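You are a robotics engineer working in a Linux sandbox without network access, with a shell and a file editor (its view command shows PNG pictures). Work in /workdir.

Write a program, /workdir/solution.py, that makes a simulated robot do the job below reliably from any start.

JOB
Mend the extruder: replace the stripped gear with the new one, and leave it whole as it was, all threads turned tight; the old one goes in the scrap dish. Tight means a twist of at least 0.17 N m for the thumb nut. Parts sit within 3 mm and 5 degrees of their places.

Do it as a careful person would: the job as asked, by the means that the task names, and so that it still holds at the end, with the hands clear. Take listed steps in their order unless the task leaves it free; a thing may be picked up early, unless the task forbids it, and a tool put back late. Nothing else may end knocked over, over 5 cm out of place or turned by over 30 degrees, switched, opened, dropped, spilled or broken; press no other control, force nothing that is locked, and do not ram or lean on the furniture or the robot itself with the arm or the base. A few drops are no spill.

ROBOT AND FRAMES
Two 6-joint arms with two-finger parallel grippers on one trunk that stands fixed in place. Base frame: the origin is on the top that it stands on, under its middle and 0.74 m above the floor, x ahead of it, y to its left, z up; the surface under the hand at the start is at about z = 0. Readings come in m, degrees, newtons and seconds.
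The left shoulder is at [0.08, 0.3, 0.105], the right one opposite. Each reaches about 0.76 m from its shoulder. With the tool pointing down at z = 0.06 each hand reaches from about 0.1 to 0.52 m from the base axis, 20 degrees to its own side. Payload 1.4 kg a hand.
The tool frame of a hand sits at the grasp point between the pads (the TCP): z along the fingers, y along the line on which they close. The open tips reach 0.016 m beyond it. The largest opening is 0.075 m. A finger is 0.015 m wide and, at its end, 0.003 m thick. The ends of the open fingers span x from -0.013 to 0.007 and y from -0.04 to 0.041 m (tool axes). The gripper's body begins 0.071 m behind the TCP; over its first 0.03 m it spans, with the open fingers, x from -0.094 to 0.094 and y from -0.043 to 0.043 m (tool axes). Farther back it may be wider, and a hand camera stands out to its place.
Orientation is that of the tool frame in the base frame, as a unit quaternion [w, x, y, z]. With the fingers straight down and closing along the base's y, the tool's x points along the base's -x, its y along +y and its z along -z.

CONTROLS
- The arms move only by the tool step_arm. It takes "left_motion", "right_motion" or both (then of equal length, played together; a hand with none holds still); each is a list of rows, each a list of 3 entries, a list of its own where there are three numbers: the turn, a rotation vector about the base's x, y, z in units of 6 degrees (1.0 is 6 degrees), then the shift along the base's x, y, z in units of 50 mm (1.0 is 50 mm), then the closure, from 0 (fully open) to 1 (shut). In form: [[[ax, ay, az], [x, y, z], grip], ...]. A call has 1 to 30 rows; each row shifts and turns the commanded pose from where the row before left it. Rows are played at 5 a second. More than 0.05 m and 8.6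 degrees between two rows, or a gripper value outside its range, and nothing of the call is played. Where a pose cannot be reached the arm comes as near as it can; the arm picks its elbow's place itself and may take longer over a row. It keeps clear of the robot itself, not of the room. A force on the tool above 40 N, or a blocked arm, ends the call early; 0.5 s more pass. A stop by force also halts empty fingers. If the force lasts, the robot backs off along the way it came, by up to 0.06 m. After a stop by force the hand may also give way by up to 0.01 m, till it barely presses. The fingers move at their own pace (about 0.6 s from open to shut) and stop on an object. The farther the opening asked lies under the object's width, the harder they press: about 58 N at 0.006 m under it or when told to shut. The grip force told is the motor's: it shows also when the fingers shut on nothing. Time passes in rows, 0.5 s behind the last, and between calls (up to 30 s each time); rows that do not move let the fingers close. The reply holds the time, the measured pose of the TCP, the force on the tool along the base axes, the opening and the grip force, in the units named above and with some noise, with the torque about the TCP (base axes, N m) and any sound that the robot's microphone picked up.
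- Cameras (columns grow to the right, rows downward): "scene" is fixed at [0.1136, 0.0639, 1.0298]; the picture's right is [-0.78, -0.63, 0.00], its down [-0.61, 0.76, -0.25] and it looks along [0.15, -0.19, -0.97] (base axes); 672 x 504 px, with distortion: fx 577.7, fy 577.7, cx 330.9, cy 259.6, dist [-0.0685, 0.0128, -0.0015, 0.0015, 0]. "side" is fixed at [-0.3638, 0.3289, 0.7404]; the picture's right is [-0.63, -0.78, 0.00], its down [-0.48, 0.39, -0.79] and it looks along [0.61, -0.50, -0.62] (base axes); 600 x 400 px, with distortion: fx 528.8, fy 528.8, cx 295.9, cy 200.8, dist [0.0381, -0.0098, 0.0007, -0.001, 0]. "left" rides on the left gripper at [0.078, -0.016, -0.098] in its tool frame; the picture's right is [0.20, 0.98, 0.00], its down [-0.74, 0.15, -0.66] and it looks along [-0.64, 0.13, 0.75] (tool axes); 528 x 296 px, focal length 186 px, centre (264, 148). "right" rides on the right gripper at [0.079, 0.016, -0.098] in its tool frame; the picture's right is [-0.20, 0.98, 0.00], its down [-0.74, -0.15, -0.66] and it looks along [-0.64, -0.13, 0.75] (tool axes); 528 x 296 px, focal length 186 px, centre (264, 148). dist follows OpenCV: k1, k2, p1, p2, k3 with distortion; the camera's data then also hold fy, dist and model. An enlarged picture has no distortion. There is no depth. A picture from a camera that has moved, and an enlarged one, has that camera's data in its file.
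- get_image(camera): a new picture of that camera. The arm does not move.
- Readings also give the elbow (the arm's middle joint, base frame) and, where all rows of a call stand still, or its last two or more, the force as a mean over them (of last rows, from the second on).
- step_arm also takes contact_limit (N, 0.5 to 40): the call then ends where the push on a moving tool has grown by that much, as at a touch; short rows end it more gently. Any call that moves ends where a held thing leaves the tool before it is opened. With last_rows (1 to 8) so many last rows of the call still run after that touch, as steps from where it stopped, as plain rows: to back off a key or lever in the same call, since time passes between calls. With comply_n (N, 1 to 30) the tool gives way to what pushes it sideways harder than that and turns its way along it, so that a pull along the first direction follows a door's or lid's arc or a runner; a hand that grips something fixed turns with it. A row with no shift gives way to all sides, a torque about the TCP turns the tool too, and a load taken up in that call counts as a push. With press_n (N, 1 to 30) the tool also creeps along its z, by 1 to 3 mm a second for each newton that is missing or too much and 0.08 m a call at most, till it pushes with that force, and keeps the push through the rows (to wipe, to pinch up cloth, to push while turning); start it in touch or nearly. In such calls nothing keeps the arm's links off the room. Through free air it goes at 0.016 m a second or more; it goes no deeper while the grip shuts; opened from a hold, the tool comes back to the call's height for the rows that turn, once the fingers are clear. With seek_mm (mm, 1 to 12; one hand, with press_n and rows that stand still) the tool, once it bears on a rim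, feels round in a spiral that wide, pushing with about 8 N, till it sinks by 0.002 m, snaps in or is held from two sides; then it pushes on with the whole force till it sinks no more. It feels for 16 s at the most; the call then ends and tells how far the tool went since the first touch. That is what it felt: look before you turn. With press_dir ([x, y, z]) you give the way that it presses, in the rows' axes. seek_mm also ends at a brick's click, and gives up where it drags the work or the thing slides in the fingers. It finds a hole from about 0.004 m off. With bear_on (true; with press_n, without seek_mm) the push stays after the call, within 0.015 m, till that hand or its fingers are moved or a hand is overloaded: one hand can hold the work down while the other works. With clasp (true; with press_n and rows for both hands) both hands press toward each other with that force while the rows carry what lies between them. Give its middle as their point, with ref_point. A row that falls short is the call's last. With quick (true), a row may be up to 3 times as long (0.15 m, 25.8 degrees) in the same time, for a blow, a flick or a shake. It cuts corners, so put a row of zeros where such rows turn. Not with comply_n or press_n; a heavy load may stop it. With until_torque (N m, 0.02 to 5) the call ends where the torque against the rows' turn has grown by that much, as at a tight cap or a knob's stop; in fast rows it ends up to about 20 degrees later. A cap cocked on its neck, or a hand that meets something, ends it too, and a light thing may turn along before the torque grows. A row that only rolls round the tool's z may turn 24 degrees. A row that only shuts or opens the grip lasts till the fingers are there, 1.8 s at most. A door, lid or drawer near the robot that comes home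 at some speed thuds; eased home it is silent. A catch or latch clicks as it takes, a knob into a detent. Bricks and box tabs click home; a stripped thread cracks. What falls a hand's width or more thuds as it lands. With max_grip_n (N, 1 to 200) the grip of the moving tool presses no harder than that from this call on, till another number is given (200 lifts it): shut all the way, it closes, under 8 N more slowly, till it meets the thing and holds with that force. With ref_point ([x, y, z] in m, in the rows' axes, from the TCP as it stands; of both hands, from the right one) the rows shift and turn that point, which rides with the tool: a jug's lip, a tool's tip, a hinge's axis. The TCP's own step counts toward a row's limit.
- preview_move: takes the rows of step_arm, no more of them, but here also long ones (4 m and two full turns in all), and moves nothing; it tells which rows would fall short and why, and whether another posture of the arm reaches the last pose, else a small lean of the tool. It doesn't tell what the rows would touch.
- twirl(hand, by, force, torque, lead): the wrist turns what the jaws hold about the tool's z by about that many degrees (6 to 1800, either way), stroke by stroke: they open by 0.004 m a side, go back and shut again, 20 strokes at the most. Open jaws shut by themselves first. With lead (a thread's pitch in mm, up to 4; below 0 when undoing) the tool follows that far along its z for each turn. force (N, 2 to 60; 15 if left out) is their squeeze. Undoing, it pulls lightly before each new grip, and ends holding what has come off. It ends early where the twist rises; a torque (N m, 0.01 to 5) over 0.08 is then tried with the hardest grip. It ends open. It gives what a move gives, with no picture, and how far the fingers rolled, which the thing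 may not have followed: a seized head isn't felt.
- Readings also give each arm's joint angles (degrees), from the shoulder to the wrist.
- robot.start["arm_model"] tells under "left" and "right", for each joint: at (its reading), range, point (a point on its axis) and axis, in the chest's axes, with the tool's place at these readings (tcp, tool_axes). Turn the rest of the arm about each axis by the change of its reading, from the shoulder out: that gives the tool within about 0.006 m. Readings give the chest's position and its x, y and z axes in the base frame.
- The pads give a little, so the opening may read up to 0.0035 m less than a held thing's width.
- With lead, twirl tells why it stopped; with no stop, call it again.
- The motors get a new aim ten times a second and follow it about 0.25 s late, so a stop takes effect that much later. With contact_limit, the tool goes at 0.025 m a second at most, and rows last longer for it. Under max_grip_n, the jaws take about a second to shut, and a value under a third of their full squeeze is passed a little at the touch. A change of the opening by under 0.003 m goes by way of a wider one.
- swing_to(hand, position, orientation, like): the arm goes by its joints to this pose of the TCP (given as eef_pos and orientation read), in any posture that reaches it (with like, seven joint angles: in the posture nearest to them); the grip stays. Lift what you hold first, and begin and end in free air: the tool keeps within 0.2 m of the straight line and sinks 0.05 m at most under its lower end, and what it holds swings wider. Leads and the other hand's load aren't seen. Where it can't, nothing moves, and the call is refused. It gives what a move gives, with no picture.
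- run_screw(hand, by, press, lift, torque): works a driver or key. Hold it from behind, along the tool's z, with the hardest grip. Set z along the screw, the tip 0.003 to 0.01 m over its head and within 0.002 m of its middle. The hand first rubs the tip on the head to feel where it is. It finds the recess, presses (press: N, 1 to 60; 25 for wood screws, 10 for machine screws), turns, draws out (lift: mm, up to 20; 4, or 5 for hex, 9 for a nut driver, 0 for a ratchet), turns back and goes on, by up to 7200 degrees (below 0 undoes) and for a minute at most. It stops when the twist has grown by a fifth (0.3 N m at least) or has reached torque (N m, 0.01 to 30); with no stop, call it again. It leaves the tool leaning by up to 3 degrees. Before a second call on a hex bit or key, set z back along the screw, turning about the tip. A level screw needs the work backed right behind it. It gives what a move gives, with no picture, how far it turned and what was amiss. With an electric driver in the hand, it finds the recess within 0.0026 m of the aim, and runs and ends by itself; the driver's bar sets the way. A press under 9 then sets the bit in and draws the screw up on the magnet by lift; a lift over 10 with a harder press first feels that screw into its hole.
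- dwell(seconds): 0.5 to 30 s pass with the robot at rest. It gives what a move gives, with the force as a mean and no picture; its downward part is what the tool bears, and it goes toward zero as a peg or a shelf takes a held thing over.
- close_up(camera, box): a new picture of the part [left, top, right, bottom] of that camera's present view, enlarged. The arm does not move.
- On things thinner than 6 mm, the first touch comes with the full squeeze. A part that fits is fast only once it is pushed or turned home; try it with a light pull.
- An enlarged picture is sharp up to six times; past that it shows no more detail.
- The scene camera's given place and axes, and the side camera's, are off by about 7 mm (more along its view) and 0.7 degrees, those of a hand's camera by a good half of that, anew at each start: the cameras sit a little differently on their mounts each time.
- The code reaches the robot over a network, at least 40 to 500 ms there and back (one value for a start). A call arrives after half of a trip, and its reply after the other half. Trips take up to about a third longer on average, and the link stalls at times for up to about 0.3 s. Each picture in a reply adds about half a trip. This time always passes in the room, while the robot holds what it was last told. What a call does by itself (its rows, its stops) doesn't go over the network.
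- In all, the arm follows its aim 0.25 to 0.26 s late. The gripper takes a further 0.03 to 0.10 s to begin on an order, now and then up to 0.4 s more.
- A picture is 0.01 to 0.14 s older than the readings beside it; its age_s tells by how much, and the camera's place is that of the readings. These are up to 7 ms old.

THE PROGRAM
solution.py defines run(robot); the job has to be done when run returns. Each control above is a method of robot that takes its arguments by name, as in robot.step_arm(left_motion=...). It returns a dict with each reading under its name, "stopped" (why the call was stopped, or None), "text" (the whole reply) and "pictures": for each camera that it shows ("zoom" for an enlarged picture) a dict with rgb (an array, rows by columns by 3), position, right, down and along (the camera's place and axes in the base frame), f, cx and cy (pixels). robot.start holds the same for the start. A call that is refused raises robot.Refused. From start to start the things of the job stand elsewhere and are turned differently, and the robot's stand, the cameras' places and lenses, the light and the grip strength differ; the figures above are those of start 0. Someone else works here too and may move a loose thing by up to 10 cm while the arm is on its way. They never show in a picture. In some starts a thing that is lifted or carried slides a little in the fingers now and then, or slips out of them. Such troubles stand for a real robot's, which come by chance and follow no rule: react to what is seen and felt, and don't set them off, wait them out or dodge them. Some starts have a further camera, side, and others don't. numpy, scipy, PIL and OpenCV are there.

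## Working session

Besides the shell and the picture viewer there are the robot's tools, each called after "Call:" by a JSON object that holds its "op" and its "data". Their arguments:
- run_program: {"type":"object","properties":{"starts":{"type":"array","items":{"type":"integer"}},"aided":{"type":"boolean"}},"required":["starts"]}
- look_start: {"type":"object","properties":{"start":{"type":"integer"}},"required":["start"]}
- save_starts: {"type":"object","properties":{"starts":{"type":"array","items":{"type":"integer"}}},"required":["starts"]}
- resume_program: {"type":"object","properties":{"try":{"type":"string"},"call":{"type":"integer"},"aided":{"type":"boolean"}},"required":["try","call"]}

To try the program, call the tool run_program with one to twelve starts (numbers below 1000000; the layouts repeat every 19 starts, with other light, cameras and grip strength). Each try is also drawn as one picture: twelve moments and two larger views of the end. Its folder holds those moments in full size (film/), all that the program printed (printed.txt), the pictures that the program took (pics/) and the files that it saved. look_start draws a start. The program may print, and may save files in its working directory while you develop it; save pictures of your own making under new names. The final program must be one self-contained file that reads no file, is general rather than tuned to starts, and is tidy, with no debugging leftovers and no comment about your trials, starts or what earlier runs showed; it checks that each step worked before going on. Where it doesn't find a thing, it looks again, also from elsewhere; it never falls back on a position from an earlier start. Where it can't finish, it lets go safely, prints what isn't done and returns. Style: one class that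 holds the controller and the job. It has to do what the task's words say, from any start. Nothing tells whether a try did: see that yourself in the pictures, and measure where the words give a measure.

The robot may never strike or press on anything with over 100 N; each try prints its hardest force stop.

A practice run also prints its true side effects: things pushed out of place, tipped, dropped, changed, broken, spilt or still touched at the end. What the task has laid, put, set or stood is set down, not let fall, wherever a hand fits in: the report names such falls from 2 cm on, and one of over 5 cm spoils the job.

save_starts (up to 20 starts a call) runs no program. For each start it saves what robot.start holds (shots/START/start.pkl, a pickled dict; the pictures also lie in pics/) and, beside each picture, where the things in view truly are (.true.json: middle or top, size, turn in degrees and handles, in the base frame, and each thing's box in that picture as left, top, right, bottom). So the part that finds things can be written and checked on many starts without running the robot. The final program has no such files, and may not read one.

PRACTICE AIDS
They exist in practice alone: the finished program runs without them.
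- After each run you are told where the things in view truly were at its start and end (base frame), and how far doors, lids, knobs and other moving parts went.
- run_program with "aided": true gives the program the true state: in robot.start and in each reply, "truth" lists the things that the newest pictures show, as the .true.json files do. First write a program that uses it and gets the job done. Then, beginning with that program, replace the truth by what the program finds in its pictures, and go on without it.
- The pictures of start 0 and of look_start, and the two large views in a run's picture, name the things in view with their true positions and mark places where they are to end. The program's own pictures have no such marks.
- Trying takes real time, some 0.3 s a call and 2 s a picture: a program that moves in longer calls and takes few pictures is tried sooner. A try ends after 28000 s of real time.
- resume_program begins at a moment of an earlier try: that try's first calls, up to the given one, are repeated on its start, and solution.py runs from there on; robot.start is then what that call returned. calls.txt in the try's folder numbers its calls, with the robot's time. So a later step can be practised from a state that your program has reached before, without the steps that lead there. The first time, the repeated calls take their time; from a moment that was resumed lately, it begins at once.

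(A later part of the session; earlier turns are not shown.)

```bash
cd /workdir/dev && cat src/20_arm.py src/30_fit.py
```

```text
class ExtruderRepair:
    """The controller for both arms and the job itself."""

    def __init__(self, robot):
        self.robot = robot
        self.state = robot.start
        self.gains = {name: colour_gains(picture) for name, picture in robot.start["pictures"].items()}
        self.random = np.random.default_rng(0)
        self.arms = [self.make_arm(name) for name in ("left", "right")]
        self.finger_skin = np.vstack([skin((*a[:3], 0, a[3]), (*b[:3], 0, b[3])) for a, b in zip(FINGER, FINGER[1:])])
        self.hand_skin = np.vstack([skin((z0, x0, x1, -y, y), (z1, x0, x1, -y, y), 0.012)
                                    for x0, x1, y, z0, z1 in HAND])
        # A part is mounted (`raised` over its seat), held (`in_hand`), lying (`pose`) or else lost.
        # One that `fell` has not been seen upright since.
        self.parts = [SimpleNamespace(name=name, kind=kind, colour=colour, seat=shift(x, 0, z), raised=0.0,
                                      mounted=name != "new gear", in_hand=None, pose=None, heading=0.0,
                                      lean=0, fell=False, solids=kind.solids,
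                                      pattern=pattern(kind.solids[0], 0.008 if kind is GEAR else 0))
                      for name, (kind, colour, x, z) in PARTS.items()]
        self.knob, *self.nuts, self.cover, self.old_gear, self.new_gear = self.parts
        self.dish = SimpleNamespace(name="scrap dish", kind=None, colour="red", pose=None, heading=0.0,
                                    solids=DISH_WALLS, pattern=pattern(DISH))
        self.extruder = self.easel = self.overview = self.bare = self.kept_free = self.worker = None
        self.failed_grips = []

    # The arms' models

    def make_arm(self, name):
        """An arm's chain of joints and what is known of its errors: joint offsets (6),
        place of its foot (2), seat of its hand (6) and play in the joints (6)."""
        model = self.state["arm_model"][name]
        chest = np.array(self.state["chest position"])
        axes = np.array(model["axis"])[JOINTS]
        arm = SimpleNamespace(
            name=name,
            zero=np.radians(model["at"])[JOINTS],
            limits=np.radians(model["range"])[JOINTS],
            points=np.array(model["point"])[JOINTS] + chest,
            axes=axes / np.linalg.norm(axes, axis=1, keepdims=True),
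            tool=pose(Rotation.from_matrix(np.transpose(model["tool_axes"])).as_matrix(), model["tcp"] + chest),
            errors=np.zeros(20), doubt=FIRST_DOUBT, lens=self.state["pictures"][name],
            opening=FULL_OPENING, free_push=0.0, calibrated=False, resting=False, holds=None)
        arm.angles = arm.aim = arm.zero
        arm.nominal_mount = inverse(self.reading(arm)) @ camera_pose(arm.lens)
        arm.mount = arm.nominal_mount
        arm.rest = self.near_foot(arm, 15 * np.sign(arm.points[0, 1]), 0.16)
        return arm

    @staticmethod
    def near_foot(arm, bearing, height, roll=0, radius=0.21):
        """A pose of the tool in some direction from an arm's foot, and by default close to it."""
        return pointing_down(np.r_[arm.points[0, :2], height] + about_z(bearing) @ [radius, 0, 0], bearing + roll)

    @staticmethod
    def chain(arm, angles):
        """The tool's pose at these joint angles, and its Jacobian."""
        link, axes, points = np.eye(4), [], []
        for axis, point, angle in zip(arm.axes, arm.points, angles - arm.zero):
            axes.append(link[:3, :3] @ axis)
            points.append(apply(link, point))
            rotation = cv2.Rodrigues(axis * angle)[0]
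            link = link @ pose(rotation, point - rotation @ point)
        tool = link @ arm.tool
        return tool, np.vstack([np.cross(axes, tool[:3, 3] - points).T, np.transpose(axes)])

    def reading(self, arm):
        w, x, y, z = self.state[arm.name + "_orientation"]
        return pose(Rotation.from_quat([x, y, z, w]).as_matrix(), self.state[arm.name + "_eef_pos"])

    def tool_at(self, arm, angles, errors=None):
        """Where the tool truly is when the joints read these angles."""
        e = arm.errors if errors is None else errors
        return shift(*e[6:8]) @ self.chain(arm, angles + e[:6] + e[14:])[0] @ small_pose(e[8:14])

    def tool(self, arm):
        return self.tool_at(arm, arm.angles)

    def joints_for(self, arm, goal, margin=1.5):
        """Joint readings that bring the tool truly to a pose, or None if it is out of reach."""
        e = arm.errors
        goal = shift(*-e[6:8]) @ goal @ inverse(small_pose(e[8:14]))
        forward = -goal[:3, 0]
        outward = goal[:3, 3] + 0.044 * forward - 0.17 * goal[:3, 2] - arm.points[0]
        bearing = np.arctan2(outward[1], outward[0])
        roll = (np.arctan2(forward[1], forward[0]) - bearing + np.pi) % (2 * np.pi) - np.pi
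        angles = np.array([bearing * arm.axes[0, 2], 0.2, 1.6, 1.3, np.pi / 2, roll * np.sign(arm.axes[5, 2])])
        for _ in range(20):
            now, jacobian = self.chain(arm, angles)
            miss = difference(goal, now)
            if np.abs(miss).max() < 1e-5:
                angles = angles - e[:6] - e[14:]
                room = np.minimum(angles - arm.limits[:, 0], arm.limits[:, 1] - angles)
                return angles if room.min() > np.radians(margin) and angles[2] > np.radians(20) else None
            step = np.linalg.solve(jacobian.T @ jacobian + 1e-6 * np.eye(6), jacobian.T @ miss)
            angles = angles + step * min(1.0, 0.5 / np.abs(step).max())
        return None

    def leaning(self, arm, goal, most=36):
        """A pose, leaned outward as little as it takes to reach it, or None."""
        outward = goal[:3, 3] - arm.points[0]
        axis = np.array([outward[1], -outward[0], 0]) / np.hypot(*outward[:2])
        for lean in range(0, most + 1, 4):
            leaned = pose(turn(axis * np.radians(lean)) @ goal[:3, :3], goal[:3, 3])
            if self.joints_for(arm, leaned, margin=3) is not None:
                return leaned
        return None

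    @staticmethod
    def bearing(arm, position):
        """The direction in which a position lies from an arm's foot."""
        return np.degrees(np.arctan2(*(position[:2] - arm.points[0, :2])[::-1]))

    def other(self, arm):
        return self.arms[arm is self.arms[0]]

    def width(self, arm):
        return self.state[arm.name + "_width"]

    def push(self, arm):
        """The upward force on the tool, beyond what it last read in free air."""
        return self.state.get(arm.name + "_mean force", self.state[arm.name + "_wrist_force"])[2] - arm.free_push

    def twist(self, arm):
        return self.state[arm.name + "_ft_torque"][2]

    def note(self, arm, angles, reading):
        """Take in an arm's joint readings, sharpened by the reading of its tool. What was
        known of the play in a joint fades as that joint moves."""
        now, jacobian = self.chain(arm, angles)
        weighted = jacobian.T * [100, 100, 100, 1, 1, 1]
        angles = angles + np.linalg.solve(weighted @ jacobian + np.eye(6), weighted @ difference(reading, now))
        travel = np.degrees(np.abs(angles - arm.angles))
        kept = np.r_[np.ones(14), np.exp(-np.maximum(travel - 0.05, 0))]
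        arm.errors *= kept
        arm.doubt = arm.doubt * np.outer(kept, kept) + np.diag(
            np.r_[np.radians(0.015) ** 2 * travel, np.zeros(8), PLAY ** 2 * (1 - kept[14:] ** 2)])
        arm.angles = angles

    # Moving

    def play(self, arm, steps, rest=0, **options):
        """Play rows, each a shift and a turn in the base's axes, then some rows at rest.
        Returns whether a torque limit or a search ended them; any other stop is a trouble."""
        grip = float(np.clip(1 - arm.opening / FULL_OPENING, 0, 1))
        rows = [[(np.degrees(step[3:]) / 6).tolist(), (step[:3] / 0.05).tolist(), grip]
                for step in [*steps, *np.zeros((rest, 6))]]
        arm.resting = False
        for first in range(0, len(rows), 30):
            self.state = self.robot.step_arm(**{arm.name + "_motion": rows[first:first + 30]}, **options)
            for each in self.arms:
                self.note(each, np.radians(self.state[each.name + "_joint angles"])[JOINTS], self.reading(each))
            stopped = self.state["stopped"]
            if stopped:
                arm.aim = arm.angles
            part = arm.holds
            if part:
                part.heading = heading(self.tool(arm) @ part.in_hand)
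                if self.width(arm) < part.kind.width / 2:
                    arm.holds, part.fell = None, bool(part.kind.rests)
                    raise Trouble(f"the {part.name} slipped out of the fingers")
            if stopped and ("seek_mm" in options or "until_torque" in options and "torque" in stopped):
                return True
            if stopped:
                raise Blocked(f"the {arm.name} hand was {stopped}")
        return False

    def follow(self, arm, way, pace=0.025, roll=0.13, rest=2, touching=False, grip_first=False, **options):
        """Move smoothly through joint readings, by at most `pace` and `roll` a row.

        `arm.aim` is where the soft joints would rest if nothing held the tool: while it
        is `touching`, the tool presses the harder the farther it stays from there.
        """
        way = np.array([arm.aim, *way])
        poses = [self.chain(arm, angles)[0] for angles in way]
        legs = [difference(b, a) for a, b in zip(poses, poses[1:])]
        turns = [max(np.linalg.norm(leg[3:]), np.abs(change).max()) for leg, change in zip(legs, np.diff(way, axis=0))]
        rows = np.r_[0, np.cumsum([max(np.linalg.norm(leg[:3]) / pace, angle / roll, 1e-6)
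                                   for leg, angle in zip(legs, turns)])]
        share = np.linspace(0, 1, int(np.ceil(rows[-1] * 1.2)) + 1)
        share = np.r_[[0] * grip_first, 0.6 * share + 0.4 * share ** 2 * (3 - 2 * share)]
        poses = [self.chain(arm, np.array([np.interp(at, rows, joint) for joint in way.T]))[0]
                 for at in share * rows[-1]]
        steps = [difference(b, a).round(7) for a, b in zip(poses, poses[1:])]
        if max(np.linalg.norm(step[3:]) for step in steps) > 0.148:
            options["quick"] = True
        stopped = self.play(arm, steps, rest, **options)
        arm.aim = way[-1] if touching and not stopped else arm.angles
        return stopped

    def aim(self, arm):
        return self.tool_at(arm, arm.aim)

    def move(self, arm, goal, **options):
        """Move the tool in a straight line to a pose."""
        now = self.aim(arm)
        step = difference(goal, now)
        count = int(max(np.linalg.norm(step[:3]) / 0.015, np.linalg.norm(step[3:]) / 0.15)) + 1
        way = [self.joints_for(arm, pose(turn(step[3:] * k) @ now[:3, :3], now[:3, 3] + step[:3] * k), 0.5)
               for k in np.arange(1, count + 1) / count]
        if way[-1] is None:
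            raise Trouble(f"the {arm.name} hand does not reach {goal[:3, 3].round(3)}")
        return self.follow(arm, [angles for angles in way if angles is not None], **options)

    def miss(self, arm, goal, within, square):
        """What is left of the way to a pose, without the turns that are too slight to
        matter, or None if the tool is there."""
        miss = difference(goal, self.tool(arm))
        tilted, twisted = np.linalg.norm(miss[3:5]) > 0.02, abs(miss[5]) > square
        if tilted or twisted or np.linalg.norm(miss[:2]) > within or abs(miss[2]) > max(within, 0.0015):
            return miss * [1, 1, 1, tilted, tilted, twisted]
        return None

    def settle(self, arm, goal, within, square=0.03):
        """Move to a pose in free air, and correct what the joints' friction leaves over.
        Where the tool touches down lightly, it stays a little higher."""
        for _ in range(7):
            miss = self.miss(arm, goal, within, square)
            if miss is None:
                return
            if np.linalg.norm(miss[:3]) > 0.005 or np.linalg.norm(miss[3:]) > 0.05:
                self.move(arm, goal, pace=0.012)
            else:
                self.play(arm, [0.7 * miss], rest=2)
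                arm.aim = arm.angles
            if self.push(arm) > 12:
                raise Trouble(f"the {arm.name} hand has met something")
            if self.push(arm) > 5:
                goal = shift(z=0.0015) @ goal
                self.rise(arm, 0.006)
        if np.linalg.norm(difference(goal, self.tool(arm))[:3]) > within + 0.003:
            raise Trouble(f"the {arm.name} hand does not get to {goal[:3, 3].round(3)}")

    def set_opening(self, arm, opening, rest=1):
        arm.opening = opening
        self.play(arm, [], rest)

    def lower(self, arm, depth, force=5.0, step=0.002):
        """Go down in short steps until the tool bears on something. Returns whether it does."""
        for _ in range(int(np.ceil(depth / step))):
            if self.push(arm) > force:
                break
            self.move(arm, shift(z=-step) @ self.aim(arm), touching=True)
        return self.push(arm) > force

    def relax(self, arm):
        """Stop pressing, and stay in place."""
        self.follow(arm, [arm.angles], touching=True)

    def raised(self, arm, tool, height):
        """A pose straight over another, leaned if the reach ends there."""
        goal = shift(z=height) @ tool
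        leaned = None if self.joints_for(arm, goal, 0.5) is not None else self.leaning(arm, goal)
        return goal if leaned is None else leaned

    def rise(self, arm, height):
        self.move(arm, self.raised(arm, self.tool(arm), height), pace=0.01)
    # Fitting outlines to pictures

    @staticmethod
    def visible_edges(picture, solids, seen_as, screens):
        """Visible edge points of a shape: in its frame, in the picture, their normals
        there, and how they move in the picture with the shape's pose."""
        eye = inverse(seen_as)[:3, 3]
        spacing = float(np.clip(4 * np.linalg.norm(eye) / picture["f"], 0.0006, 0.002))
        bodies = [solid_faces(solid) for solid in solids]
        rows = []
        for i, solid in enumerate(solids):
            if solid.edges:
                part = outline(solid, eye, spacing)
                for j, body in enumerate(bodies):
                    if j != i:
                        part = part[~hidden(body, eye, part[:, :3], 0.0005)]
                rows.append(part)
        rows = np.vstack(rows)
        for screen in screens:
            rows = rows[~hidden(screen, np.zeros(3), apply(seen_as, rows[:, :3]), 0.0007)]
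        rows = rows[in_picture(picture, pixels(picture, apply(seen_as, rows[:, :3])))]
        points = rows[:, :3]

        def moved(by):
            return (pixels(picture, apply(seen_as, points + 1e-5 * by)) - places) / 1e-5

        places = pixels(picture, apply(seen_as, points))
        tangents = moved(rows[:, 3:])
        normals = tangents[:, ::-1] * (1, -1) / (np.linalg.norm(tangents, axis=1, keepdims=True) + 1e-9)
        rates = np.stack([moved(axis) for axis in np.eye(3)]
                         + [moved(np.cross(axis, points)) for axis in np.eye(3)], -1)
        return places, normals, rates

    @staticmethod
    def nearest_edges(image, places, normals, reach):
        """Distance along each normal to the likeliest edge, and how clear that edge is."""
        steps = np.arange(-reach - 2, reach + 2.01, 0.5)
        line = places[:, None] + steps[:, None] * normals[:, None]
        sideways = normals[:, None, ::-1] * (1, -1)
        profile = sum(sample(image, line + k * sideways) for k in (-1.5, 0, 1.5)) / 3
        change = np.linalg.norm(profile[:, 4:] - profile[:, :-4], axis=2)
        before, here, after = change[:, :-2], change[:, 1:-1], change[:, 2:]
        steps = steps[3:-3]
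        score = ((here >= before) & (here > after)) * np.sqrt(np.minimum(here, 60)) * np.exp(-(steps / reach) ** 2)
        best = np.arange(len(places)), score.argmax(1)
        bend = np.minimum(before[best] - 2 * here[best] + after[best], -1e-6)
        distance = steps[best[1]] + np.clip(0.25 * (before[best] - after[best]) / bend, -0.5, 0.5)
        return distance, np.clip((here[best] - 4) / 16, 0, 1) * (score[best] > 0)

    def likely_steps(self, image, places, normals, rates, doubt):
        """Search the poses that the doubt allows for those whose outline lies on edges."""
        pick = np.linspace(0, len(places) - 1, min(len(places), 200)).astype(int)
        places, normals, rates = places[pick], normals[pick], rates[pick]
        gx, gy = (cv2.Sobel(image, cv2.CV_32F, *d) / 8 for d in ((1, 0), (0, 1)))
        tensor = np.dstack([(gx * gx).sum(2), (gx * gy).sum(2), (gy * gy).sum(2)])
        tensor /= (tensor[..., :1] + tensor[..., 2:]) + 40
        weights = np.c_[normals[:, 0] ** 2 - 0.3, 2 * normals[:, 0] * normals[:, 1], normals[:, 1] ** 2 - 0.3]
        root = np.linalg.cholesky(doubt)
        extent = np.sqrt(((rates @ root) ** 2).sum((1, 2)).mean())
        draws, width = np.zeros((1, 6)), 1.2
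        while True:
            blur = max(1.0, extent * width / 6)
            field = cv2.GaussianBlur(tensor, (0, 0), blur)
            draws = draws[self.random.integers(len(draws), size=1500)] + self.random.normal(0, width, (1500, 6))
            where = places + np.einsum("pik,nk->npi", rates @ root, draws)
            score = (sample(field, where) * weights).sum(2).mean(1) * np.exp(-0.004 * (draws ** 2).sum(1))
            draws = draws[np.argsort(-score)[:60]]
            if blur == 1.0:
                return draws[[0, 15, 40]] @ root.T
            width *= 0.5

    def refine(self, picture, image, solids, seen_as, step, doubt, screens):
        """Draw a shape's outline onto the edges near it, beginning a step away from `seen_as`."""
        unit, prior = max(1.0, picture["f"] / 600), np.linalg.inv(doubt)
        for reach in (5, 4, 3, 2, 2):
            places, normals, rates = self.visible_edges(picture, solids, seen_as @ small_pose(step), screens)
            if len(places) < 20:
                return SimpleNamespace(share=0.0, merit=-np.inf)
            distance, clarity = self.nearest_edges(image, places, normals, reach * unit)
            slope = np.einsum("pi,pik->pk", normals, rates)
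            change = np.zeros(6)
            for _ in range(5):
                miss = (distance - slope @ change) / unit
                weight = clarity / (1 + (miss / (0.3 * reach)) ** 2) ** 2 / unit ** 2
                information = slope.T @ (slope * weight[:, None])
                change = np.linalg.solve(information + prior, slope.T @ (weight * distance) - prior @ step)
            step = step + change
        return SimpleNamespace(
            pose=seen_as @ small_pose(step), information=information, count=len(places),
            share=np.mean((np.abs(miss) < 1.2) & (clarity > 0.15)),
            merit=np.mean(np.minimum(1, 2 * clarity) / (1 + miss ** 2)) - 0.002 * step @ prior @ step)

    def fit(self, picture, solids, seen_as, doubt, screens=()):
        """Fit a shape to a picture, searching in turn round its expected pose `seen_as` in the
        camera's frame and round the best pose so far.

        Returns the better pose, the information that the picture holds on it, and the
        share of the outline that lies on edges.
        """
        image = cv2.GaussianBlur(picture["rgb"].astype(np.float32), (0, 0), 0.8)
        best = SimpleNamespace(share=0.0, merit=-np.inf, pose=seen_as)
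        for afresh in (True, False, True, False):
            start, searched = (seen_as, doubt) if afresh else (best.pose, doubt / 4)
            places, normals, rates = self.visible_edges(picture, solids, start, screens)
            if len(places) < 20 or best.share > 0.85:
                break
            for step in [np.zeros(6), *self.likely_steps(image, places, normals, rates, searched)]:
                step = pose_step(inverse(seen_as) @ start @ small_pose(step))
                best = max(best, self.refine(picture, image, solids, seen_as, step, doubt, screens),
                           key=lambda found: found.merit)
        if best.share and solids[0].teeth:
            tooth = 360 / solids[0].teeth
            best.pose = best.pose @ turned(-tooth * round(heading(inverse(seen_as) @ best.pose) / tooth))
        return best
```

```bash
cd /workdir/dev && cat src/40_see.py src/45_find.py
```

```text
    # Seeing with a hand camera

    def camera(self, arm, errors=None):
        return self.tool_at(arm, arm.angles, errors) @ arm.mount

    def hand_picture(self, arm, points=None, margin=0.01):
        """A picture from a hand, enlarged around some points if they are given."""
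        whole = arm.lens
        size = np.array(whole["rgb"].shape[1::-1])
        middle, zoom = size / 2, 1.0
        if points is not None:
            seen = apply(inverse(self.camera(arm)), points)
            places = pixels(whole, seen)
            pad = margin * whole["f"] / max(np.median(seen[:, 2]), 0.05)
            low, high = np.clip(places.min(0) - pad, 0, size), np.clip(places.max(0) + pad, 0, size)
            zoom = float(np.clip((size / np.maximum(high - low, 1)).min(), 1, 6))
            middle = np.clip((low + high) / 2, size / zoom / 2, size - size / zoom / 2)
        box = np.r_[middle - size / zoom / 2, middle + size / zoom / 2].round().astype(int).tolist()
        picture = self.robot.close_up(camera=arm.name, box=box)["pictures"]["zoom"]
        self.note(arm, arm.angles, camera_pose(picture) @ inverse(arm.nominal_mount))
        return dict(picture, pose=self.camera(arm), gains=self.gains[arm.name])

    def screens(self, arm, held=True):
        """The fingers, and what they hold, as bodies in the camera's frame."""
        half = self.width(arm) / 2
        bodies = [[(x, side * (half + out), z) for z, low, high, thick in FINGER[k:k + 2]
                   for x in (low, high) for out in (0, thick)] for side in (1, -1) for k in range(len(FINGER) - 1)]
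        if held and arm.holds:
            bodies += [apply(arm.holds.in_hand, corners(solid)) for solid in arm.holds.solids]
        return [faces(apply(inverse(arm.mount), body)) for body in bodies]

    def find_fingertips(self, arm):
        """Correct the camera's place on the hand by where the open fingertips show."""
        picture = self.hand_picture(arm, apply(self.tool(arm), FINGERTIP + [[0, -0.04, 0], [0, 0.04, 0]]), 0.015)
        ys, zs = np.arange(-0.058, 0.058, 1e-4), np.arange(0.038, -0.012, -1e-4)
        plane = np.stack(np.broadcast_arrays(FINGERTIP[0], ys[None], zs[:, None]), -1)
        image = sample(cv2.GaussianBlur(picture["rgb"].astype(np.float32), (0, 0), 0.8),
                       pixels(picture, apply(inverse(arm.nominal_mount), plane)))
        colour = 2 * image[..., 1] - (image[..., 0] + image[..., 2]) / 2
        tips = []
        for side in (ys < 0, ys > 0):
            half = colour[:, side]
            finger, table = np.percentile(half[-60:], 12), np.median(half[:250])
            count, labels, stats, _ = cv2.connectedComponentsWithStats((half < (finger + table) / 2).astype(np.uint8))
            if table - finger < 20 or count < 2:
                return False
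            blob = labels == 1 + stats[1:, cv2.CC_STAT_AREA].argmax()
            top = np.argmax(blob.sum(1) >= 12)
            end = blob[top + 10:top + 20]
            if not (0 < top < len(zs) - 40 and 20 < end.sum(1).mean() < 50):
                return False
            tips.append((FINGERTIP[0], ys[side][end.any(0)].mean(), zs[top]))
        tips, eye = np.array(tips), arm.nominal_mount[:3, 3]
        offset = FINGERTIP - eye - (tips.mean(0) - eye) * (FULL_OPENING + 0.0033) / (tips[1, 1] - tips[0, 1])
        if abs(tips[1, 2] - tips[0, 2]) > 0.003 or np.linalg.norm(offset) > 0.025:
            return False
        arm.mount = shift(*offset) @ arm.nominal_mount
        return True

    def extruder_shape(self, without=None):
        """The extruder's solids as it stands now; `without` a part, that one shows no edges."""
        solids = FRAME + placed(INSIDE, 0, 0, not self.cover.mounted)
        for part in self.parts:
            if part.mounted:
                shows = part is not without and part.kind is not GEAR
                solids += placed(part.solids, part.seat[0, 3], part.seat[2, 3] + part.raised, shows)
        return solids

    def where(self, part):
        return self.extruder @ shift(z=part.raised) @ part.seat if part.mounted else part.pose

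    def sight(self, arm, picture, solids, where, loose, convinces):
        """Fit a shape whose pose is known to within `loose`, and correct the arm's model by it.
        Returns the shape's pose, or None unless the fit convinces."""
        def seen_with(errors):
            return inverse(self.camera(arm, errors)) @ where

        errors, before = arm.errors, seen_with(arm.errors)
        slope = rates_of(lambda change: seen_with(errors + change), 20)
        doubt = slope @ arm.doubt @ slope.T + loose
        found = self.fit(picture, solids, before, doubt, self.screens(arm))
        if not convinces(found):
            return None
        gain = arm.doubt @ slope.T @ np.linalg.inv(doubt)
        for _ in range(2):
            step = pose_step(inverse(seen_with(arm.errors)) @ found.pose)
            arm.errors = errors + gain @ (step + slope @ (arm.errors - errors))
        left = np.linalg.inv(np.linalg.inv(doubt) + found.information / 4)
        arm.doubt = arm.doubt - gain @ (doubt - left) @ gain.T
        return self.camera(arm) @ found.pose

    @staticmethod
    def shows(picture, part, found):
        """Whether a fit is that of a part: by its outline alone, or else with the help of its colour."""
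        if not 0.5 < found.share < 0.8:
            return found.share > 0.5
        places = pixels(picture, apply(found.pose, part.pattern[0]))
        return sample(colours(picture)[part.colour], places[None]).mean() > 0.3

    def sight_extruder(self, arm, without=None):
        """Correct an arm's model by a picture of the extruder, unless a held part hides it."""
        solids = self.extruder_shape(without)
        for more_doubt in (0, 0.02, 0.2):
            arm.doubt = arm.doubt + more_doubt * FIRST_DOUBT
            picture = self.hand_picture(arm, apply(self.extruder, points_of(solids)), 0.004 if arm.calibrated else 0.02)
            seen_as = inverse(picture["pose"]) @ self.extruder
            if arm.holds and len(self.visible_edges(picture, solids, seen_as, self.screens(arm))[0]) < 40:
                return
            if self.sight(arm, picture, solids, self.extruder, spread(0.0001, 0.05),
                          lambda found: found.share > 0.62) is not None:
                return
        raise Unseen(f"the {arm.name} camera does not make out the extruder")

    def sight_lying(self, arm, part):
        """Measure where a part lies. If it is not about there, it counts as lost."""
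        before = part.pose
        picture = self.hand_picture(arm, apply(before, points_of(part.solids)), 0.012)
        loose = doubt_about(before[:3, 3], spread([0.004, 0.004, 0.0005], [0.3, 0.3, 3]), before, part.kind)
        seen = self.sight(arm, picture, part.solids, before, loose, lambda found: self.shows(picture, part, found))
        if seen is None:
            part.pose = None
            raise Trouble(f"the {part.name} is not where it was")
        part.heading = heading(seen)
        part.pose = pose(about_z(part.heading - heading(before)) @ before[:3, :3], seen[:3, 3])
        if part.kind is COVER:
            # The hole for the shaft tells the cover's ends apart.
            spots = [[(x + dx, dy, 0.010) for dx in (-0.001, 0.001) for dy in (-0.001, 0.001)]
                     for x in (SHAFT_X, -SHAFT_X, 0)]
            places = pixels(picture, apply(inverse(self.camera(arm)) @ seen, spots))
            hole, mirrored, plain = sample(picture["rgb"].astype(np.float32), places).mean(1)
            if np.linalg.norm(mirrored - plain) > 2 * np.linalg.norm(hole - plain) + 10:
                self.note_lying(part, part.heading + 180, seen[:3, 3])
                raise Trouble("the cover lies the other way round")

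    def sight_fallen(self, arm, part):
        """See which way up a part lies that has fallen."""
        shape = points_of(part.solids)
        middle = apply(part.pose, shape).mean(0)
        picture = self.hand_picture(arm, middle[None], 0.036)
        best, lean, where = -np.inf, None, None
        for rest in (0, *part.kind.rests):
            for yaw in part.heading + np.arange(0, 360, 30 if rest % 180 else 360):
                guess = pose(about_z(yaw) @ about_y(rest))
                points = apply(guess, shape)
                guess[:3, 3] = *(middle - points.mean(0))[:2], self.floor_at(middle) - points[:, 2].min()
                doubt = doubt_about(middle, spread([0.005, 0.005, 0.002], [1, 1, 12]), guess, part.kind)
                found = self.fit(picture, part.solids, inverse(picture["pose"]) @ guess, doubt, self.screens(arm))
                if self.shows(picture, part, found) and found.count * (found.merit - 0.4) > best:
                    best, lean, where = found.count * (found.merit - 0.4), rest, picture["pose"] @ found.pose
        if where is None:
            part.pose = None
            raise Trouble(f"the {part.name} is not made out where it fell")
        part.fell, part.heading = lean != 0, heading(where)
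        part.pose = pose(about_z(part.heading) @ about_y(lean), where[:3, 3])

    def sight_held(self, arm):
        """Measure how the hand holds its part, which may have slid and swung between the pads."""
        part, fits = arm.holds, []
        points = apply(self.tool(arm) @ part.in_hand, points_of(part.solids))
        for scale, swings in ((1, [0]), (3, [0, -20, 20, -40, 40])):
            picture = self.hand_picture(arm, points, 0.006 * scale)
            loose = spread([0.002 * scale, 0.0004, 0.002 * scale], [0.4, 2.5 * scale, 0.4])
            for guess in (swung(part.in_hand, swing) for swing in swings):
                fits.append(self.fit(picture, part.solids, inverse(arm.mount) @ guess,
                                     doubt_about(PAD, loose, guess, part.kind), self.screens(arm, held=False)))
            best = max(fits, key=lambda found: found.merit)
            if best.share > 0.75:
                break
        if best.share < 0.55:
            raise Unseen(f"the {part.name} is not made out in the hand")
        part.in_hand = arm.mount @ best.pose

    def sight_mounted(self, arm, part):
        """Measure how far over its seat a part sits. Returns whether it is upright on its pin."""
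        self.sight_extruder(arm, without=part)
        where = self.where(part)
        picture = self.hand_picture(arm, apply(where, points_of(part.solids)), 0.008)
        rest = [solid for solid in self.extruder_shape(part) if solid.edges]
        screens = self.screens(arm) + [faces(apply(inverse(picture["pose"]) @ self.extruder, corners(solid)))
                                       for solid in rest]
        doubt = doubt_about(where[:3, 3], spread([0.0005, 0.0005, 0.003], [1.5, 1.5, 0.3]), where, part.kind)
        found = self.fit(picture, part.solids, inverse(picture["pose"]) @ where, doubt, screens)
        if not self.shows(picture, part, found):
            return False
        off = inverse(self.extruder @ part.seat) @ picture["pose"] @ found.pose
        part.raised = off[2, 3]
        return np.hypot(*off[:2, 3]) < 0.0025 and tilt(off) < 4

    # Finding things by their colours

    def scene_picture(self, around=None):
        """The scene camera's picture without distortion, enlarged around a point if one is given."""
        whole = self.robot.start["pictures"]["scene"]
        size = np.array(whole["rgb"].shape[1::-1])
        box = np.r_[0, 0, size]
        if around is not None:
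            middle = np.clip(pixels(whole, apply(inverse(camera_pose(whole)), around)), size / 8, size * 7 / 8)
            box = np.r_[middle - size / 8, middle + size / 8]
        picture = self.robot.close_up(camera="scene", box=box.round().astype(int).tolist())["pictures"]["zoom"]
        return dict(picture, pose=camera_pose(picture), gains=self.gains["scene"])

    def bodies(self, without=None):
        """The corners of the convex bodies that are known to stand on the table."""
        shapes = [(self.dish.pose, DISH_WALLS)] * (without is not self.dish)
        if self.extruder is not None:
            shapes.append((self.extruder, FRAME + INSIDE))
            shapes += [(self.where(part), part.solids) for part in self.parts if part is not without]
        bodies = [apply(where, corners(solid)) for where, solids in shapes if where is not None for solid in solids]
        if self.easel is not None:
            bodies.append(apply(self.easel, [(x, *side) for x in (-EASEL_HALF, EASEL_HALF) for side in EASEL]))
        return bodies

    def locate(self, picture, mask, ground, inside, around, allowed):
        """Search for the level pose at which a pattern fits a mask best, with `ground` about it.
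        `allowed` tells which rows of x, y and heading may be. Returns the pose and its score."""
        rows, columns = np.nonzero(mask > 0.5)
        if len(rows) < 20:
            return None, 0.0
        pick = self.random.integers(len(rows), size=20000)
        rays = np.c_[columns[pick] + 0.5 - picture["cx"], rows[pick] + 0.5 - picture["cy"],
                     np.full(len(pick), picture["f"])] @ picture["pose"][:3, :3].T
        eye, view = picture["pose"][:3, 3], inverse(picture["pose"])
        rays = rays[rays[:, 2] < 0]
        draws = np.c_[eye[:2] + rays[:, :2] * (inside[:, 2].mean() - eye[2]) / rays[:, 2:],
                      self.random.uniform(-np.pi, np.pi, len(rays))]
        draws = draws[allowed(draws)][:5000]
        if not len(draws):
            return None, 0.0
        layers = cv2.copyMakeBorder(cv2.GaussianBlur(np.dstack([mask, ground]), (0, 0), 0.8), 1, 1, 1, 1,
                                    cv2.BORDER_CONSTANT, value=(0, 0))
        x, y, z = np.vstack([inside, around]).T
        size = np.abs(inside[:, :2]).max()
        for width in (0.25, 0.12, 0.06, 0.03, 0.015, 0):
            cos, sin = np.cos(draws[:, 2:]), np.sin(draws[:, 2:])
            points = np.stack(np.broadcast_arrays(draws[:, :1] + cos * x - sin * y,
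                                                  draws[:, 1:2] + sin * x + cos * y, z), -1)
            seen = sample(layers, pixels(picture, apply(view, points)) + 1)
            (colour, bare), (spill, floor) = seen[:, :len(inside)].mean(1).T, seen[:, len(inside):].mean(1).T
            unseen = np.maximum(1 - colour - bare, 0)
            score = (colour + 0.35 * unseen) * (1 - spill) * (0.6 + 0.4 * floor) * allowed(draws)
            best = draws[np.argsort(-score)[:50]]
            draws = np.vstack([best, np.repeat(best, 20, 0) + self.random.normal(0, width, (20 * len(best), 3))
                               * (size, size, 1)])
        return pose(turn([0, 0, best[0, 2]]), (*best[0, :2], 0)), score.max()

    @staticmethod
    def before_robot(draws):
        return (draws[:, 0] > -0.02) & (draws[:, 0] < 0.62) & (np.abs(draws[:, 1]) < 0.6)

    @staticmethod
    def unhidden(picture, mask, bodies):
        """A mask without the places at which some bodies show."""
        mask = mask.copy()
        for body in bodies:
            seen = apply(inverse(picture["pose"]), body)
            if seen[:, 2].max() > 0.01:
                cv2.fillConvexPoly(mask, cv2.convexHull(np.clip(pixels(picture, seen), -2e4, 2e4).astype(np.int32)), 0)
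        return mask

    def arm_bodies(self):
        """The corners of convex bodies that enclose the arms as they stand."""
        bodies, ball = [], corners(Solid(0, 0, 0.055, None, -0.04, 0.06))
        for arm in self.arms:
            tool = self.tool(arm)
            joints = arm.points[0], self.state[arm.name + "_elbow"], apply(tool, (-0.044, 0, -0.24))
            bodies += [np.vstack([ball + a, ball + b]) for a, b in zip(joints, joints[1:])]
            bodies.append(apply(tool, self.hand_points(self.width(arm))))
        return bodies

    @staticmethod
    def on_table(picture, seen_as):
        """The level pose on the table that looks most like a pose in a camera's frame."""
        seen, eye = picture["pose"] @ seen_as, picture["pose"][:3, 3]
        return pose(about_z(heading(seen)), eye + (seen[:3, 3] - eye) * eye[2] / (eye[2] - seen[2, 3]))

    def find_extruder(self, picture):
        """Find the extruder in a picture of the scene. Its colours suggest places, and its outline decides."""
        masks = colours(picture)
        cover = np.maximum(masks["warm"], masks["teal"])
        self.extruder, best = None, 0.68
        for _ in range(6):
            where, score = self.locate(picture, cover, 1 - masks["white"],
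                                       *(apply(self.cover.seat, points) for points in self.cover.pattern),
                                       self.before_robot)
            if score < 0.3 or best > 0.8:
                break
            close = self.scene_picture(apply(where, (0, 0, 0.06)))
            view, teal = inverse(close["pose"]), colours(close)["teal"]
            knob = apply(self.knob.seat, self.knob.pattern[0])
            where = max((where, where @ turned(180)),
                        key=lambda each: sample(teal, pixels(close, apply(view @ each, knob))[None]).mean())
            found = self.fit(close, self.extruder_shape(), view @ where, spread([0.003, 0.003, 0.008], [0.7, 0.7, 2]))
            if found.share > best:
                best, self.extruder = found.share, self.on_table(close, found.pose)
            cover = self.unhidden(picture, cover, [apply(where @ self.cover.seat, points_of(COVER.solids))])

    def find_easel(self, picture):
        """Find the leaflet's easel in a picture of the scene. The colours suggest a place for each way
        in which it may face the robot, and the outline of its sheet decides."""
        def allowed(draws):
            distance = np.hypot(*draws[:, :2].T)
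            askew = (np.degrees(draws[:, 2] - np.arctan2(-draws[:, 0], draws[:, 1])) + 180) % 360 - 180
            return (draws[:, 0] > 0.1) & (distance > 0.3) & (distance < 0.8) & (np.abs(askew - facing) < 15)

        self.easel, best = None, 0.8
        masks, known, view = colours(picture), self.arm_bodies() + self.bodies(), inverse(picture["pose"])
        paper = self.unhidden(picture, np.maximum(masks["white"], 0.7 * (1 - masks["table"])), known)
        table = self.unhidden(picture, masks["table"], known)
        screens = [faces(apply(view, body)) for body in self.arm_bodies()]
        sheet = pose(turn([np.radians(SHEET_SLOPE), 0, 0]), SHEET_MIDDLE)
        for facing in (0, 20, -20, 40, -40, 60, -60):
            if best > 0.95:
                break
            where, score = self.locate(picture, paper, table, *easel_pattern(), allowed)
            if score < 0.3:
                continue
            doubt = doubt_about(where[:3, 3], spread([0.02, 0.02, 0.005], [0.5, 0.5, 3]), where @ sheet, COVER)
            found = self.fit(picture, [SHEET], view @ where @ sheet, doubt, screens)
            if found.share > best:
                best, self.easel = found.share, self.on_table(picture, found.pose @ inverse(sheet))

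    def floor_at(self, position):
        """The height of what a thing stands on there."""
        if self.dish.pose is None:
            return 0.0
        x, y, _ = np.abs(apply(inverse(self.dish.pose), position))
        return DISH_FLOOR if x < DISH.a and y < DISH.b else 0.0

    def spot(self, picture, thing):
        """Look for a loose thing in a picture, and note where it lies. Returns whether it shows.
        It is taken to have stayed in its place unless the ground shows there, or it shows close by."""
        masks = colours(picture)
        mask = self.unhidden(picture, masks[thing.colour], self.bodies(without=thing))
        ground = masks["table"] if thing is self.dish else np.maximum(masks["table"], masks["red"])
        before, bare = thing.pose, 1.0
        if before is not None:
            places = pixels(picture, apply(inverse(picture["pose"]) @ before, thing.pattern[0]))
            colour, bare = (sample(np.dstack([mask, ground]), places[None])[0].T * in_picture(picture, places)).mean(1)
            if bare < 0.1:
                return colour > 0.3

        def allowed(draws):
            near = True if before is None else np.hypot(*(draws[:, :2] - before[:2, 3]).T) < 0.16
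            return self.before_robot(draws) & near

        where, score = self.locate(picture, mask, ground, *thing.pattern, allowed)
        if score < 0.55:
            if bare > 0.6:
                thing.pose = None
            return False
        if thing is not self.dish:
            where = shift(z=self.floor_at(where[:3, 3])) @ where
        change = (heading(where) - thing.heading + 90) % 180 - 90 if thing.kind in (None, COVER) else 0
        if before is None or np.linalg.norm(where[:2, 3] - before[:2, 3]) > 0.008 or abs(change) > 8:
            self.note_lying(thing, thing.heading + change, where[:3, 3])
        return True

    @staticmethod
    def note_lying(thing, yaw, position):
        thing.heading, thing.pose = yaw, pose(about_z(yaw), position)

    def look_round(self):
        """Note where the table is bare, and which of the things that lie about have been moved."""
        picture = self.scene_picture()
        self.bare = np.maximum(self.bare, colours(picture)["table"])
        lying = [thing for thing in (self.dish, *self.parts) if thing.pose is not None]
        for thing in lying:
            self.spot(picture, thing)
        for thing in lying:
            if thing.pose is None:
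                self.find(thing)

    def find(self, thing):
        """Look for a thing whose place is not known, from more and more places."""
        for arm in self.arms:
            if not arm.resting and self.spot(self.hand_picture(arm), thing):
                return
        if self.spot(self.scene_picture(), thing):
            return
        self.draw_clear()
        if self.spot(self.scene_picture(), thing):
            return
        for arm in (self.worker, self.other(self.worker)):
            for radius, inward, roll in ((0.22, -25, 0), (0.22, 20, 0), (0.22, 65, 0), (0.3, 75, 60), (0.36, 45, -70),
                                         (0.36, 45, 0), (0.36, 45, 80), (0.3, 15, 70)):
                side = -np.sign(arm.points[0, 1])
                view = self.leaning(arm, self.near_foot(arm, side * inward, 0.16, side * roll, radius))
                if view is not None and self.clearance(arm, view, self.obstacles(arm)) > 0.025:
                    self.travel(arm, view)
                    if self.spot(self.hand_picture(arm), thing) or self.spot(self.scene_picture(), thing):
                        return
        raise Trouble(f"the {thing.name} is nowhere to be seen")
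```

```bash
cd /workdir/dev && cat src/50_plan.py
```

```text
    # Keeping clear

    def obstacles(self, arm, without=None):
        """The faces of all that a hand keeps clear of: the things, the trunk, the arms'
        feet with their plates, and the other hand at rest."""
        robot = [Solid(0, 0, 0.06, None, 0, 0.06), Solid(0, 0, 0.05, None, 0, 1)]
        for x, y, _ in (each.points[0] for each in self.arms):
            robot += [Solid(x, y, 0.08, None, 0, 0.4), Solid(x, y, 0.04, 0.105, 0, 0.025)]
        other = apply(self.other(arm).rest, corners(Solid(0, 0, 0.105, 0.09, -0.3, 0.025)))
        own = [apply(shift(*arm.errors[6:8]), body) for body in (*map(corners, robot), other)]
        return [faces(body) for body in (*self.bodies(without), *own)]

    def hand_points(self, opening):
        finger = self.finger_skin + (0, opening / 2, 0)
        return np.vstack([finger, finger * (1, -1, 1), self.hand_skin])

    def clearance(self, arm, tool, obstacles):
        """How far the hand, as it is now and with what it holds, would be from any obstacle."""
        points = self.hand_points(max(arm.opening, self.width(arm)))
        if arm.holds:
            points = np.vstack([points, *(apply(arm.holds.in_hand, solid_skin(solid)) for solid in arm.holds.solids)])
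        return gaps(obstacles, apply(tool, points)).min()

    def working_room(self, tool, part, obstacles):
        """The clearance of a hand opened round a part. The fingertips, which the camera
        guides, need less of it than the rest."""
        points = self.hand_points(girth(part) + 0.016)
        return (gaps(obstacles, apply(tool, points)) * np.interp(points[:, 2], (-0.01, 0.016), (1, 4))).min()

    def above(self, arm, tool, least=0.02):
        """The lowest pose over a given one from which the hand can move freely."""
        obstacles = self.obstacles(arm)
        raised = [shift(z=height) @ tool for height in np.arange(least, 0.2 - tool[2, 3], 0.005)] or [tool]
        rooms = np.minimum([self.clearance(arm, each, obstacles) for each in raised], 0.014)
        goal = self.leaning(arm, raised[np.argmax(rooms > rooms.max() - 0.001)])
        if goal is None:
            raise Trouble(f"the {arm.name} hand does not get over {tool[:3, 3].round(3)}")
        return goal

    def ways(self, arm, goal):
        """Ways to a pose as lists of joint readings: the low and direct ones first, then those
        by a place near the arm's foot, at which the hand may do all its rolling."""
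        ends = self.aim(arm), goal
        last = self.joints_for(arm, goal, 0.5)
        if last is None:
            raise Trouble(f"the {arm.name} hand does not reach {goal[:3, 3].round(3)}")
        middle, aside = np.mean([self.bearing(arm, end[:3, 3]) for end in ends]), self.bearing(arm, arm.rest[:3, 3])
        for hub in (None, middle, (middle + aside) / 2, aside):
            for height in (0.06, 0.10, 0.135, 0.16, 0.19):
                vias = [shift(z=max(height - end[2, 3], 0)) @ end for end in ends]
                if hub is not None:
                    vias.insert(1, self.near_foot(arm, hub, max(height, 0.11), radius=0.22))
                vias = [self.leaning(arm, via) for via in vias]
                if all(via is not None for via in vias):
                    first, *between, over = (self.joints_for(arm, via) for via in vias)
                    yield [first, *between, over, last]
                    for angles in between:
                        yield [first, np.r_[angles[:5], first[5]], np.r_[angles[:5], over[5]], over, last]
        yield [last]

    def travel(self, arm, goal):
        """Go to a pose through free air, with the other hand out of the way."""
        self.go_to_rest(self.other(arm))
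        self.go_round(arm, goal)

    def clear_way(self, arm, goal):
        """The first way to a pose that keeps well clear of everything, else the best there is."""
        obstacles = self.obstacles(arm)
        wanted = 0.013 if arm.calibrated else 0.025
        ends = [self.clearance(arm, end, obstacles) for end in (self.aim(arm), goal)]
        best = np.inf, None, None
        for way in self.ways(arm, goal):
            stations = [a + (b - a) * k for a, b in zip([arm.aim, *way], way)
                        for k in np.linspace(0, 1, int(np.abs(b - a).max() / 0.04) + 2)[1:]]
            rooms = np.array([self.clearance(arm, self.tool_at(arm, angles), obstacles) for angles in stations])
            lack = (np.maximum(wanted - rooms, 0) ** 2).sum()
            if lack < best[0]:
                best = lack, way, rooms.min()
            if rooms.min() > min(wanted, *ends) - 0.001 and np.sum(rooms < wanted) < 8:
                best = lack, way, rooms.min()
                break
        if best[2] < min(0.004, ends[0] - 0.002):
            raise Trouble(f"no clear way leads the {arm.name} hand to {goal[:3, 3].round(3)}")
        return best[1]

    def gets_over(self, arm, tool):
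        try:
            self.clear_way(arm, self.above(arm, tool))
        except Trouble:
            return False
        return True

    def go_round(self, arm, goal):
        self.follow(arm, self.clear_way(arm, goal))
        arm.free_push += np.clip(self.push(arm), -3, 3)

    def go_to_rest(self, arm):
        if not arm.resting:
            self.go_round(arm, self.raised(arm, arm.rest, 0))
            arm.resting = True

    def draw_clear(self):
        for arm in self.arms:
            self.go_to_rest(arm)

    # Choosing grips and places

    @staticmethod
    def grips_on(part, lean=0, behind=0.0):
        """A part's poses in a hand that grips it some way behind its middle, with the fingers leaning forward."""
        contact = -behind, 0, part.kind.grip - PAD[2] + 0.005 * abs(np.sin(np.radians(lean)))
        tool = pointing_down(contact, 0, lean) @ shift(*-PAD)
        return [inverse(turned(roll) @ tool) for roll in part.kind.rolls or (0,)]

    @staticmethod
    def trunk_gap(arm, spots):
        """How near to the trunk's axis an arm passes when it reaches for each of some spots."""
        foot = arm.points[0, :2]
        return np.linalg.norm(foot + (spots - foot) * np.linspace(0, 1, 20)[:, None, None], axis=2).min(0)

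    def merit(self, arm, part, tool, obstacles, lift, least):
        """How good a pose is for a hand round a part: the more room, the less roll and the fewer
        failures there, the better. It is -inf unless the hand has the `least` room, and can lift the part."""
        roll = (heading(tool) - self.bearing(arm, tool[:3, 3]) + 180) % 360 - 180
        if abs(roll) > 135 or self.trunk_gap(arm, tool[:2, 3]) < 0.085:
            return -np.inf
        if any(self.joints_for(arm, shift(z=z) @ tool, 3) is None for z in (lift, 0)):
            return -np.inf
        room = self.working_room(tool, part, obstacles)
        failures = sum(np.linalg.norm(difference(tool, failed) * (30, 30, 30, 1, 1, 1)) < 0.5
                       for failed in self.failed_grips)
        return min(room, 0.02) - 0.006 * (roll / 100) ** 2 - 0.008 * failures if room > least else -np.inf

    def best_tool(self, arm, part, where, grips, lift=0.02, least=0.005):
        """The best pose for a hand that holds a part at a place with one of some grips, or None.
        A part whose heading does not matter may be turned there."""
        obstacles = self.obstacles(arm, part)
        tools = [where @ turned(yaw) @ inverse(grip) for grip in grips
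                 for yaw in ((0,) if part.kind.rolls else range(0, 360, 10))]
        merits = [self.merit(arm, part, tool, obstacles, lift, least) for tool in tools]
        return tools[np.argmax(merits)] if max(merits) > -np.inf else None

    def choose_lean(self, part):
        """Note how far the fingers have to lean for the working hand to lift a part off its pin."""
        top = apply(self.extruder @ part.seat, (0, 0, part.kind.grip + part.kind.pin + 0.012))
        tools = {lean: pointing_down(top, self.bearing(self.worker, top), lean) for lean in (0, 4, 8, 12)}
        part.lean = next((lean for lean in tools if self.joints_for(self.worker, tools[lean], 3) is not None), 16)

    def seat_pose(self, part, grips):
        """The working tool's pose when it holds a part on its seat, or None if it cannot."""
        return self.best_tool(self.worker, part, self.extruder @ part.seat, grips, lift=part.kind.pin + 0.005)

    def dish_pose(self, arm, part, in_hand):
        """The tool's pose when it holds a part on the floor of the dish, or None if it cannot."""
        if self.dish.pose is None:
            self.find(self.dish)
        for x, y in ((0, 0), (0.018, 0), (-0.018, 0), (0, 0.01), (0, -0.01)):
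            tool = self.best_tool(arm, part, self.dish.pose @ shift(x, y, DISH_FLOOR), [in_hand], 0.035, 0.01)
            if tool is not None:
                return tool
        return None

    def useful_grips(self, arm, part):
        """The grips with which a hand can bring a part to where it has to go."""
        if part is self.old_gear:
            grips = [grip for lean in (0, 12, 24, -15) for grip in self.grips_on(part, lean)]
            return [grip for grip in grips if self.dish_pose(arm, part, grip) is not None]
        self.choose_lean(part)
        grips = self.grips_on(part, part.lean, BEHIND * (part.kind is COVER))
        tool = self.seat_pose(part, grips) if arm is self.worker else None
        return [] if tool is None else [inverse(tool) @ self.extruder @ part.seat]

    def choose_grip(self, part, useful):
        """An arm and its tool's pose for picking a part up, and whether that is one of some useful grips.
        Other grips are tried next, and then all of them with less room."""
        offsets = (0, 0.03, -0.03) if part.kind is COVER else (0,)
        others = [(arm, self.grips_on(part, lean, behind))
                  for lean in (0, 15, -15, 30, -30, 42) for behind in offsets for arm in self.arms]
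        for least in (0.008, 0.002):
            for number, (arm, grips) in enumerate(useful + others):
                tool = self.best_tool(arm, part, part.pose, grips, least=least)
                if tool is not None and self.gets_over(arm, tool):
                    return arm, tool, number < len(useful)
        raise Trouble(f"no hand gets at the {part.name}")

    def free_places(self, part, arms):
        """Poses for a part on bare table that some arms get to without passing close by the
        trunk: the roomy ones near the extruder and the arms first."""
        obstacles = self.obstacles(self.worker, part)
        if self.kept_free is not None and part is not self.cover:
            obstacles.append(faces(apply(self.kept_free, corners(Solid(0, 0, 0.07, 0.035, 0, 0.02)))))
        spots = np.stack(np.meshgrid(np.arange(0.06, 0.48, 0.02), np.arange(-0.48, 0.49, 0.02)), -1).reshape(-1, 2)
        for arm in arms:
            radius = np.linalg.norm(spots - arm.points[0, :2], axis=1)
            spots = spots[(radius > 0.18) & (radius < 0.44) & (self.trunk_gap(arm, spots) > 0.115)]
        places = [pose(about_z(yaw), (*spot, 0)) for spot in spots
                  for yaw in (range(0, 180, 30) if part.kind is COVER else (0,))]
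        points = np.array([apply(place, np.vstack(part.pattern) * (1, 1, 0)) for place in places])
        bare = sample(self.bare, pixels(self.overview, apply(inverse(self.overview["pose"]), points))).mean(1) > 0.97
        merits = {}
        for i in np.flatnonzero(bare):
            room, spot = gaps(obstacles, points[i] + (0, 0, 0.004)).min(), places[i][:2, 3]
            if room > 0.005:
                reach = max(0.3, *(np.linalg.norm(spot - arm.points[0, :2]) for arm in arms))
                free = min(0.23, np.linalg.norm(spot) + 0.04,
                           *(np.linalg.norm(spot - arm.points[0, :2]) for arm in self.arms))
                merits[i] = (min(room, 0.05) + 0.3 * (free - reach)
                             - 0.05 * np.linalg.norm(spot - self.extruder[:2, 3]))
        return [places[i] for i in sorted(merits, key=merits.get, reverse=True)]

    def parking_pose(self, arm, part, in_hand, taker):
        """The tool's pose for setting a part down where a hand, `taker`, can take it up well."""
        obstacles, takers_obstacles = self.obstacles(arm, part), self.obstacles(taker, part)
        grips, places = self.useful_grips(taker, part), self.free_places(part, (arm, taker))
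        for wanted in (0.017, 0.01, -np.inf):
            for place in places[:150]:
                turns = [place @ turned(yaw) for yaw in range(0, 360, 180 if part.kind is COVER else 20)]
                giving = [self.merit(arm, part, where @ inverse(in_hand), obstacles, 0.03, 0.008) for where in turns]
                for grip in grips if max(giving) > wanted else ():
                    taking = [self.merit(taker, part, where @ inverse(grip), takers_obstacles, 0.04, 0.008)
                              for where in turns]
                    both = np.minimum(giving, taking if part.kind.rolls else max(taking))
                    if both.max() > wanted:
                        return turns[both.argmax()] @ inverse(in_hand)
        raise Trouble(f"there is no free place for the {part.name}")

    def righting_grip(self, part):
        """An arm, and its tool's pose, for taking a fallen part by its rim in such a way that
        it can then be set down as nearly upright as may be."""
        rim, options = part.solids[0], []
        middle = apply(part.pose, (0, 0, (rim.z0 + rim.z1) / 2))
        middle[2] = max(middle[2], self.floor_at(middle) + 0.0105)
        for arm in self.arms:
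            obstacles = self.obstacles(arm, part)
            for yaw in part.heading + np.arange(0, 360, 20 if tilt(part.pose) < 5 else 180):
                for lean in np.linspace(*LEANS, 6):
                    tool = pointing_down(middle, yaw, lean) @ shift(*-PAD)
                    cost = abs(excess_lean(inverse(tool) @ part.pose)) + 10 * (not arm.calibrated)
                    options.append((cost - 500 * self.merit(arm, part, tool, obstacles, 0.03, 0.008), arm, tool))
        for cost, arm, tool in sorted(options, key=lambda option: option[0]):
            if cost < np.inf and self.gets_over(arm, tool):
                return arm, tool
        raise Trouble(f"no hand gets at the fallen {part.name}")

    def round_nut(self, nut, yaw, height):
        """The tool's pose at a heading round a nut that is some height over its seat."""
        return pointing_down(apply(self.extruder @ nut.seat, (0, 0, NUT.grip + height)), yaw, nut.lean)

    def swing(self, arm, nut):
        """The least and the greatest heading between which a hand can turn a nut."""
        obstacles = self.obstacles(arm, nut)

        def reached(yaw, height):
            return self.joints_for(arm, self.round_nut(nut, yaw, height), 1.5 if height else 3.5) is not None

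        runs = [[]]
        for yaw in self.bearing(arm, (self.extruder @ nut.seat)[:3, 3]) + np.arange(-120, 121, 10):
            if reached(yaw, 0) and reached(yaw, THREAD) and self.working_room(
                    self.round_nut(nut, yaw, 0), nut, obstacles) > 0.008:
                runs[-1].append(yaw)
            else:
                runs.append([])
        for run in runs:
            while run and not reached(run[-1], NUT.pin + 0.007):
                run.pop()
        run = max(runs, key=len)
        if len(run) < 4:
            raise Trouble(f"there is no room to turn the {nut.name}")
        while len(run) > 19 and reached(run[-2], NUT.pin + 0.007):
            run = run[1:-1]
        return run[-18:][0], run[-1]
```

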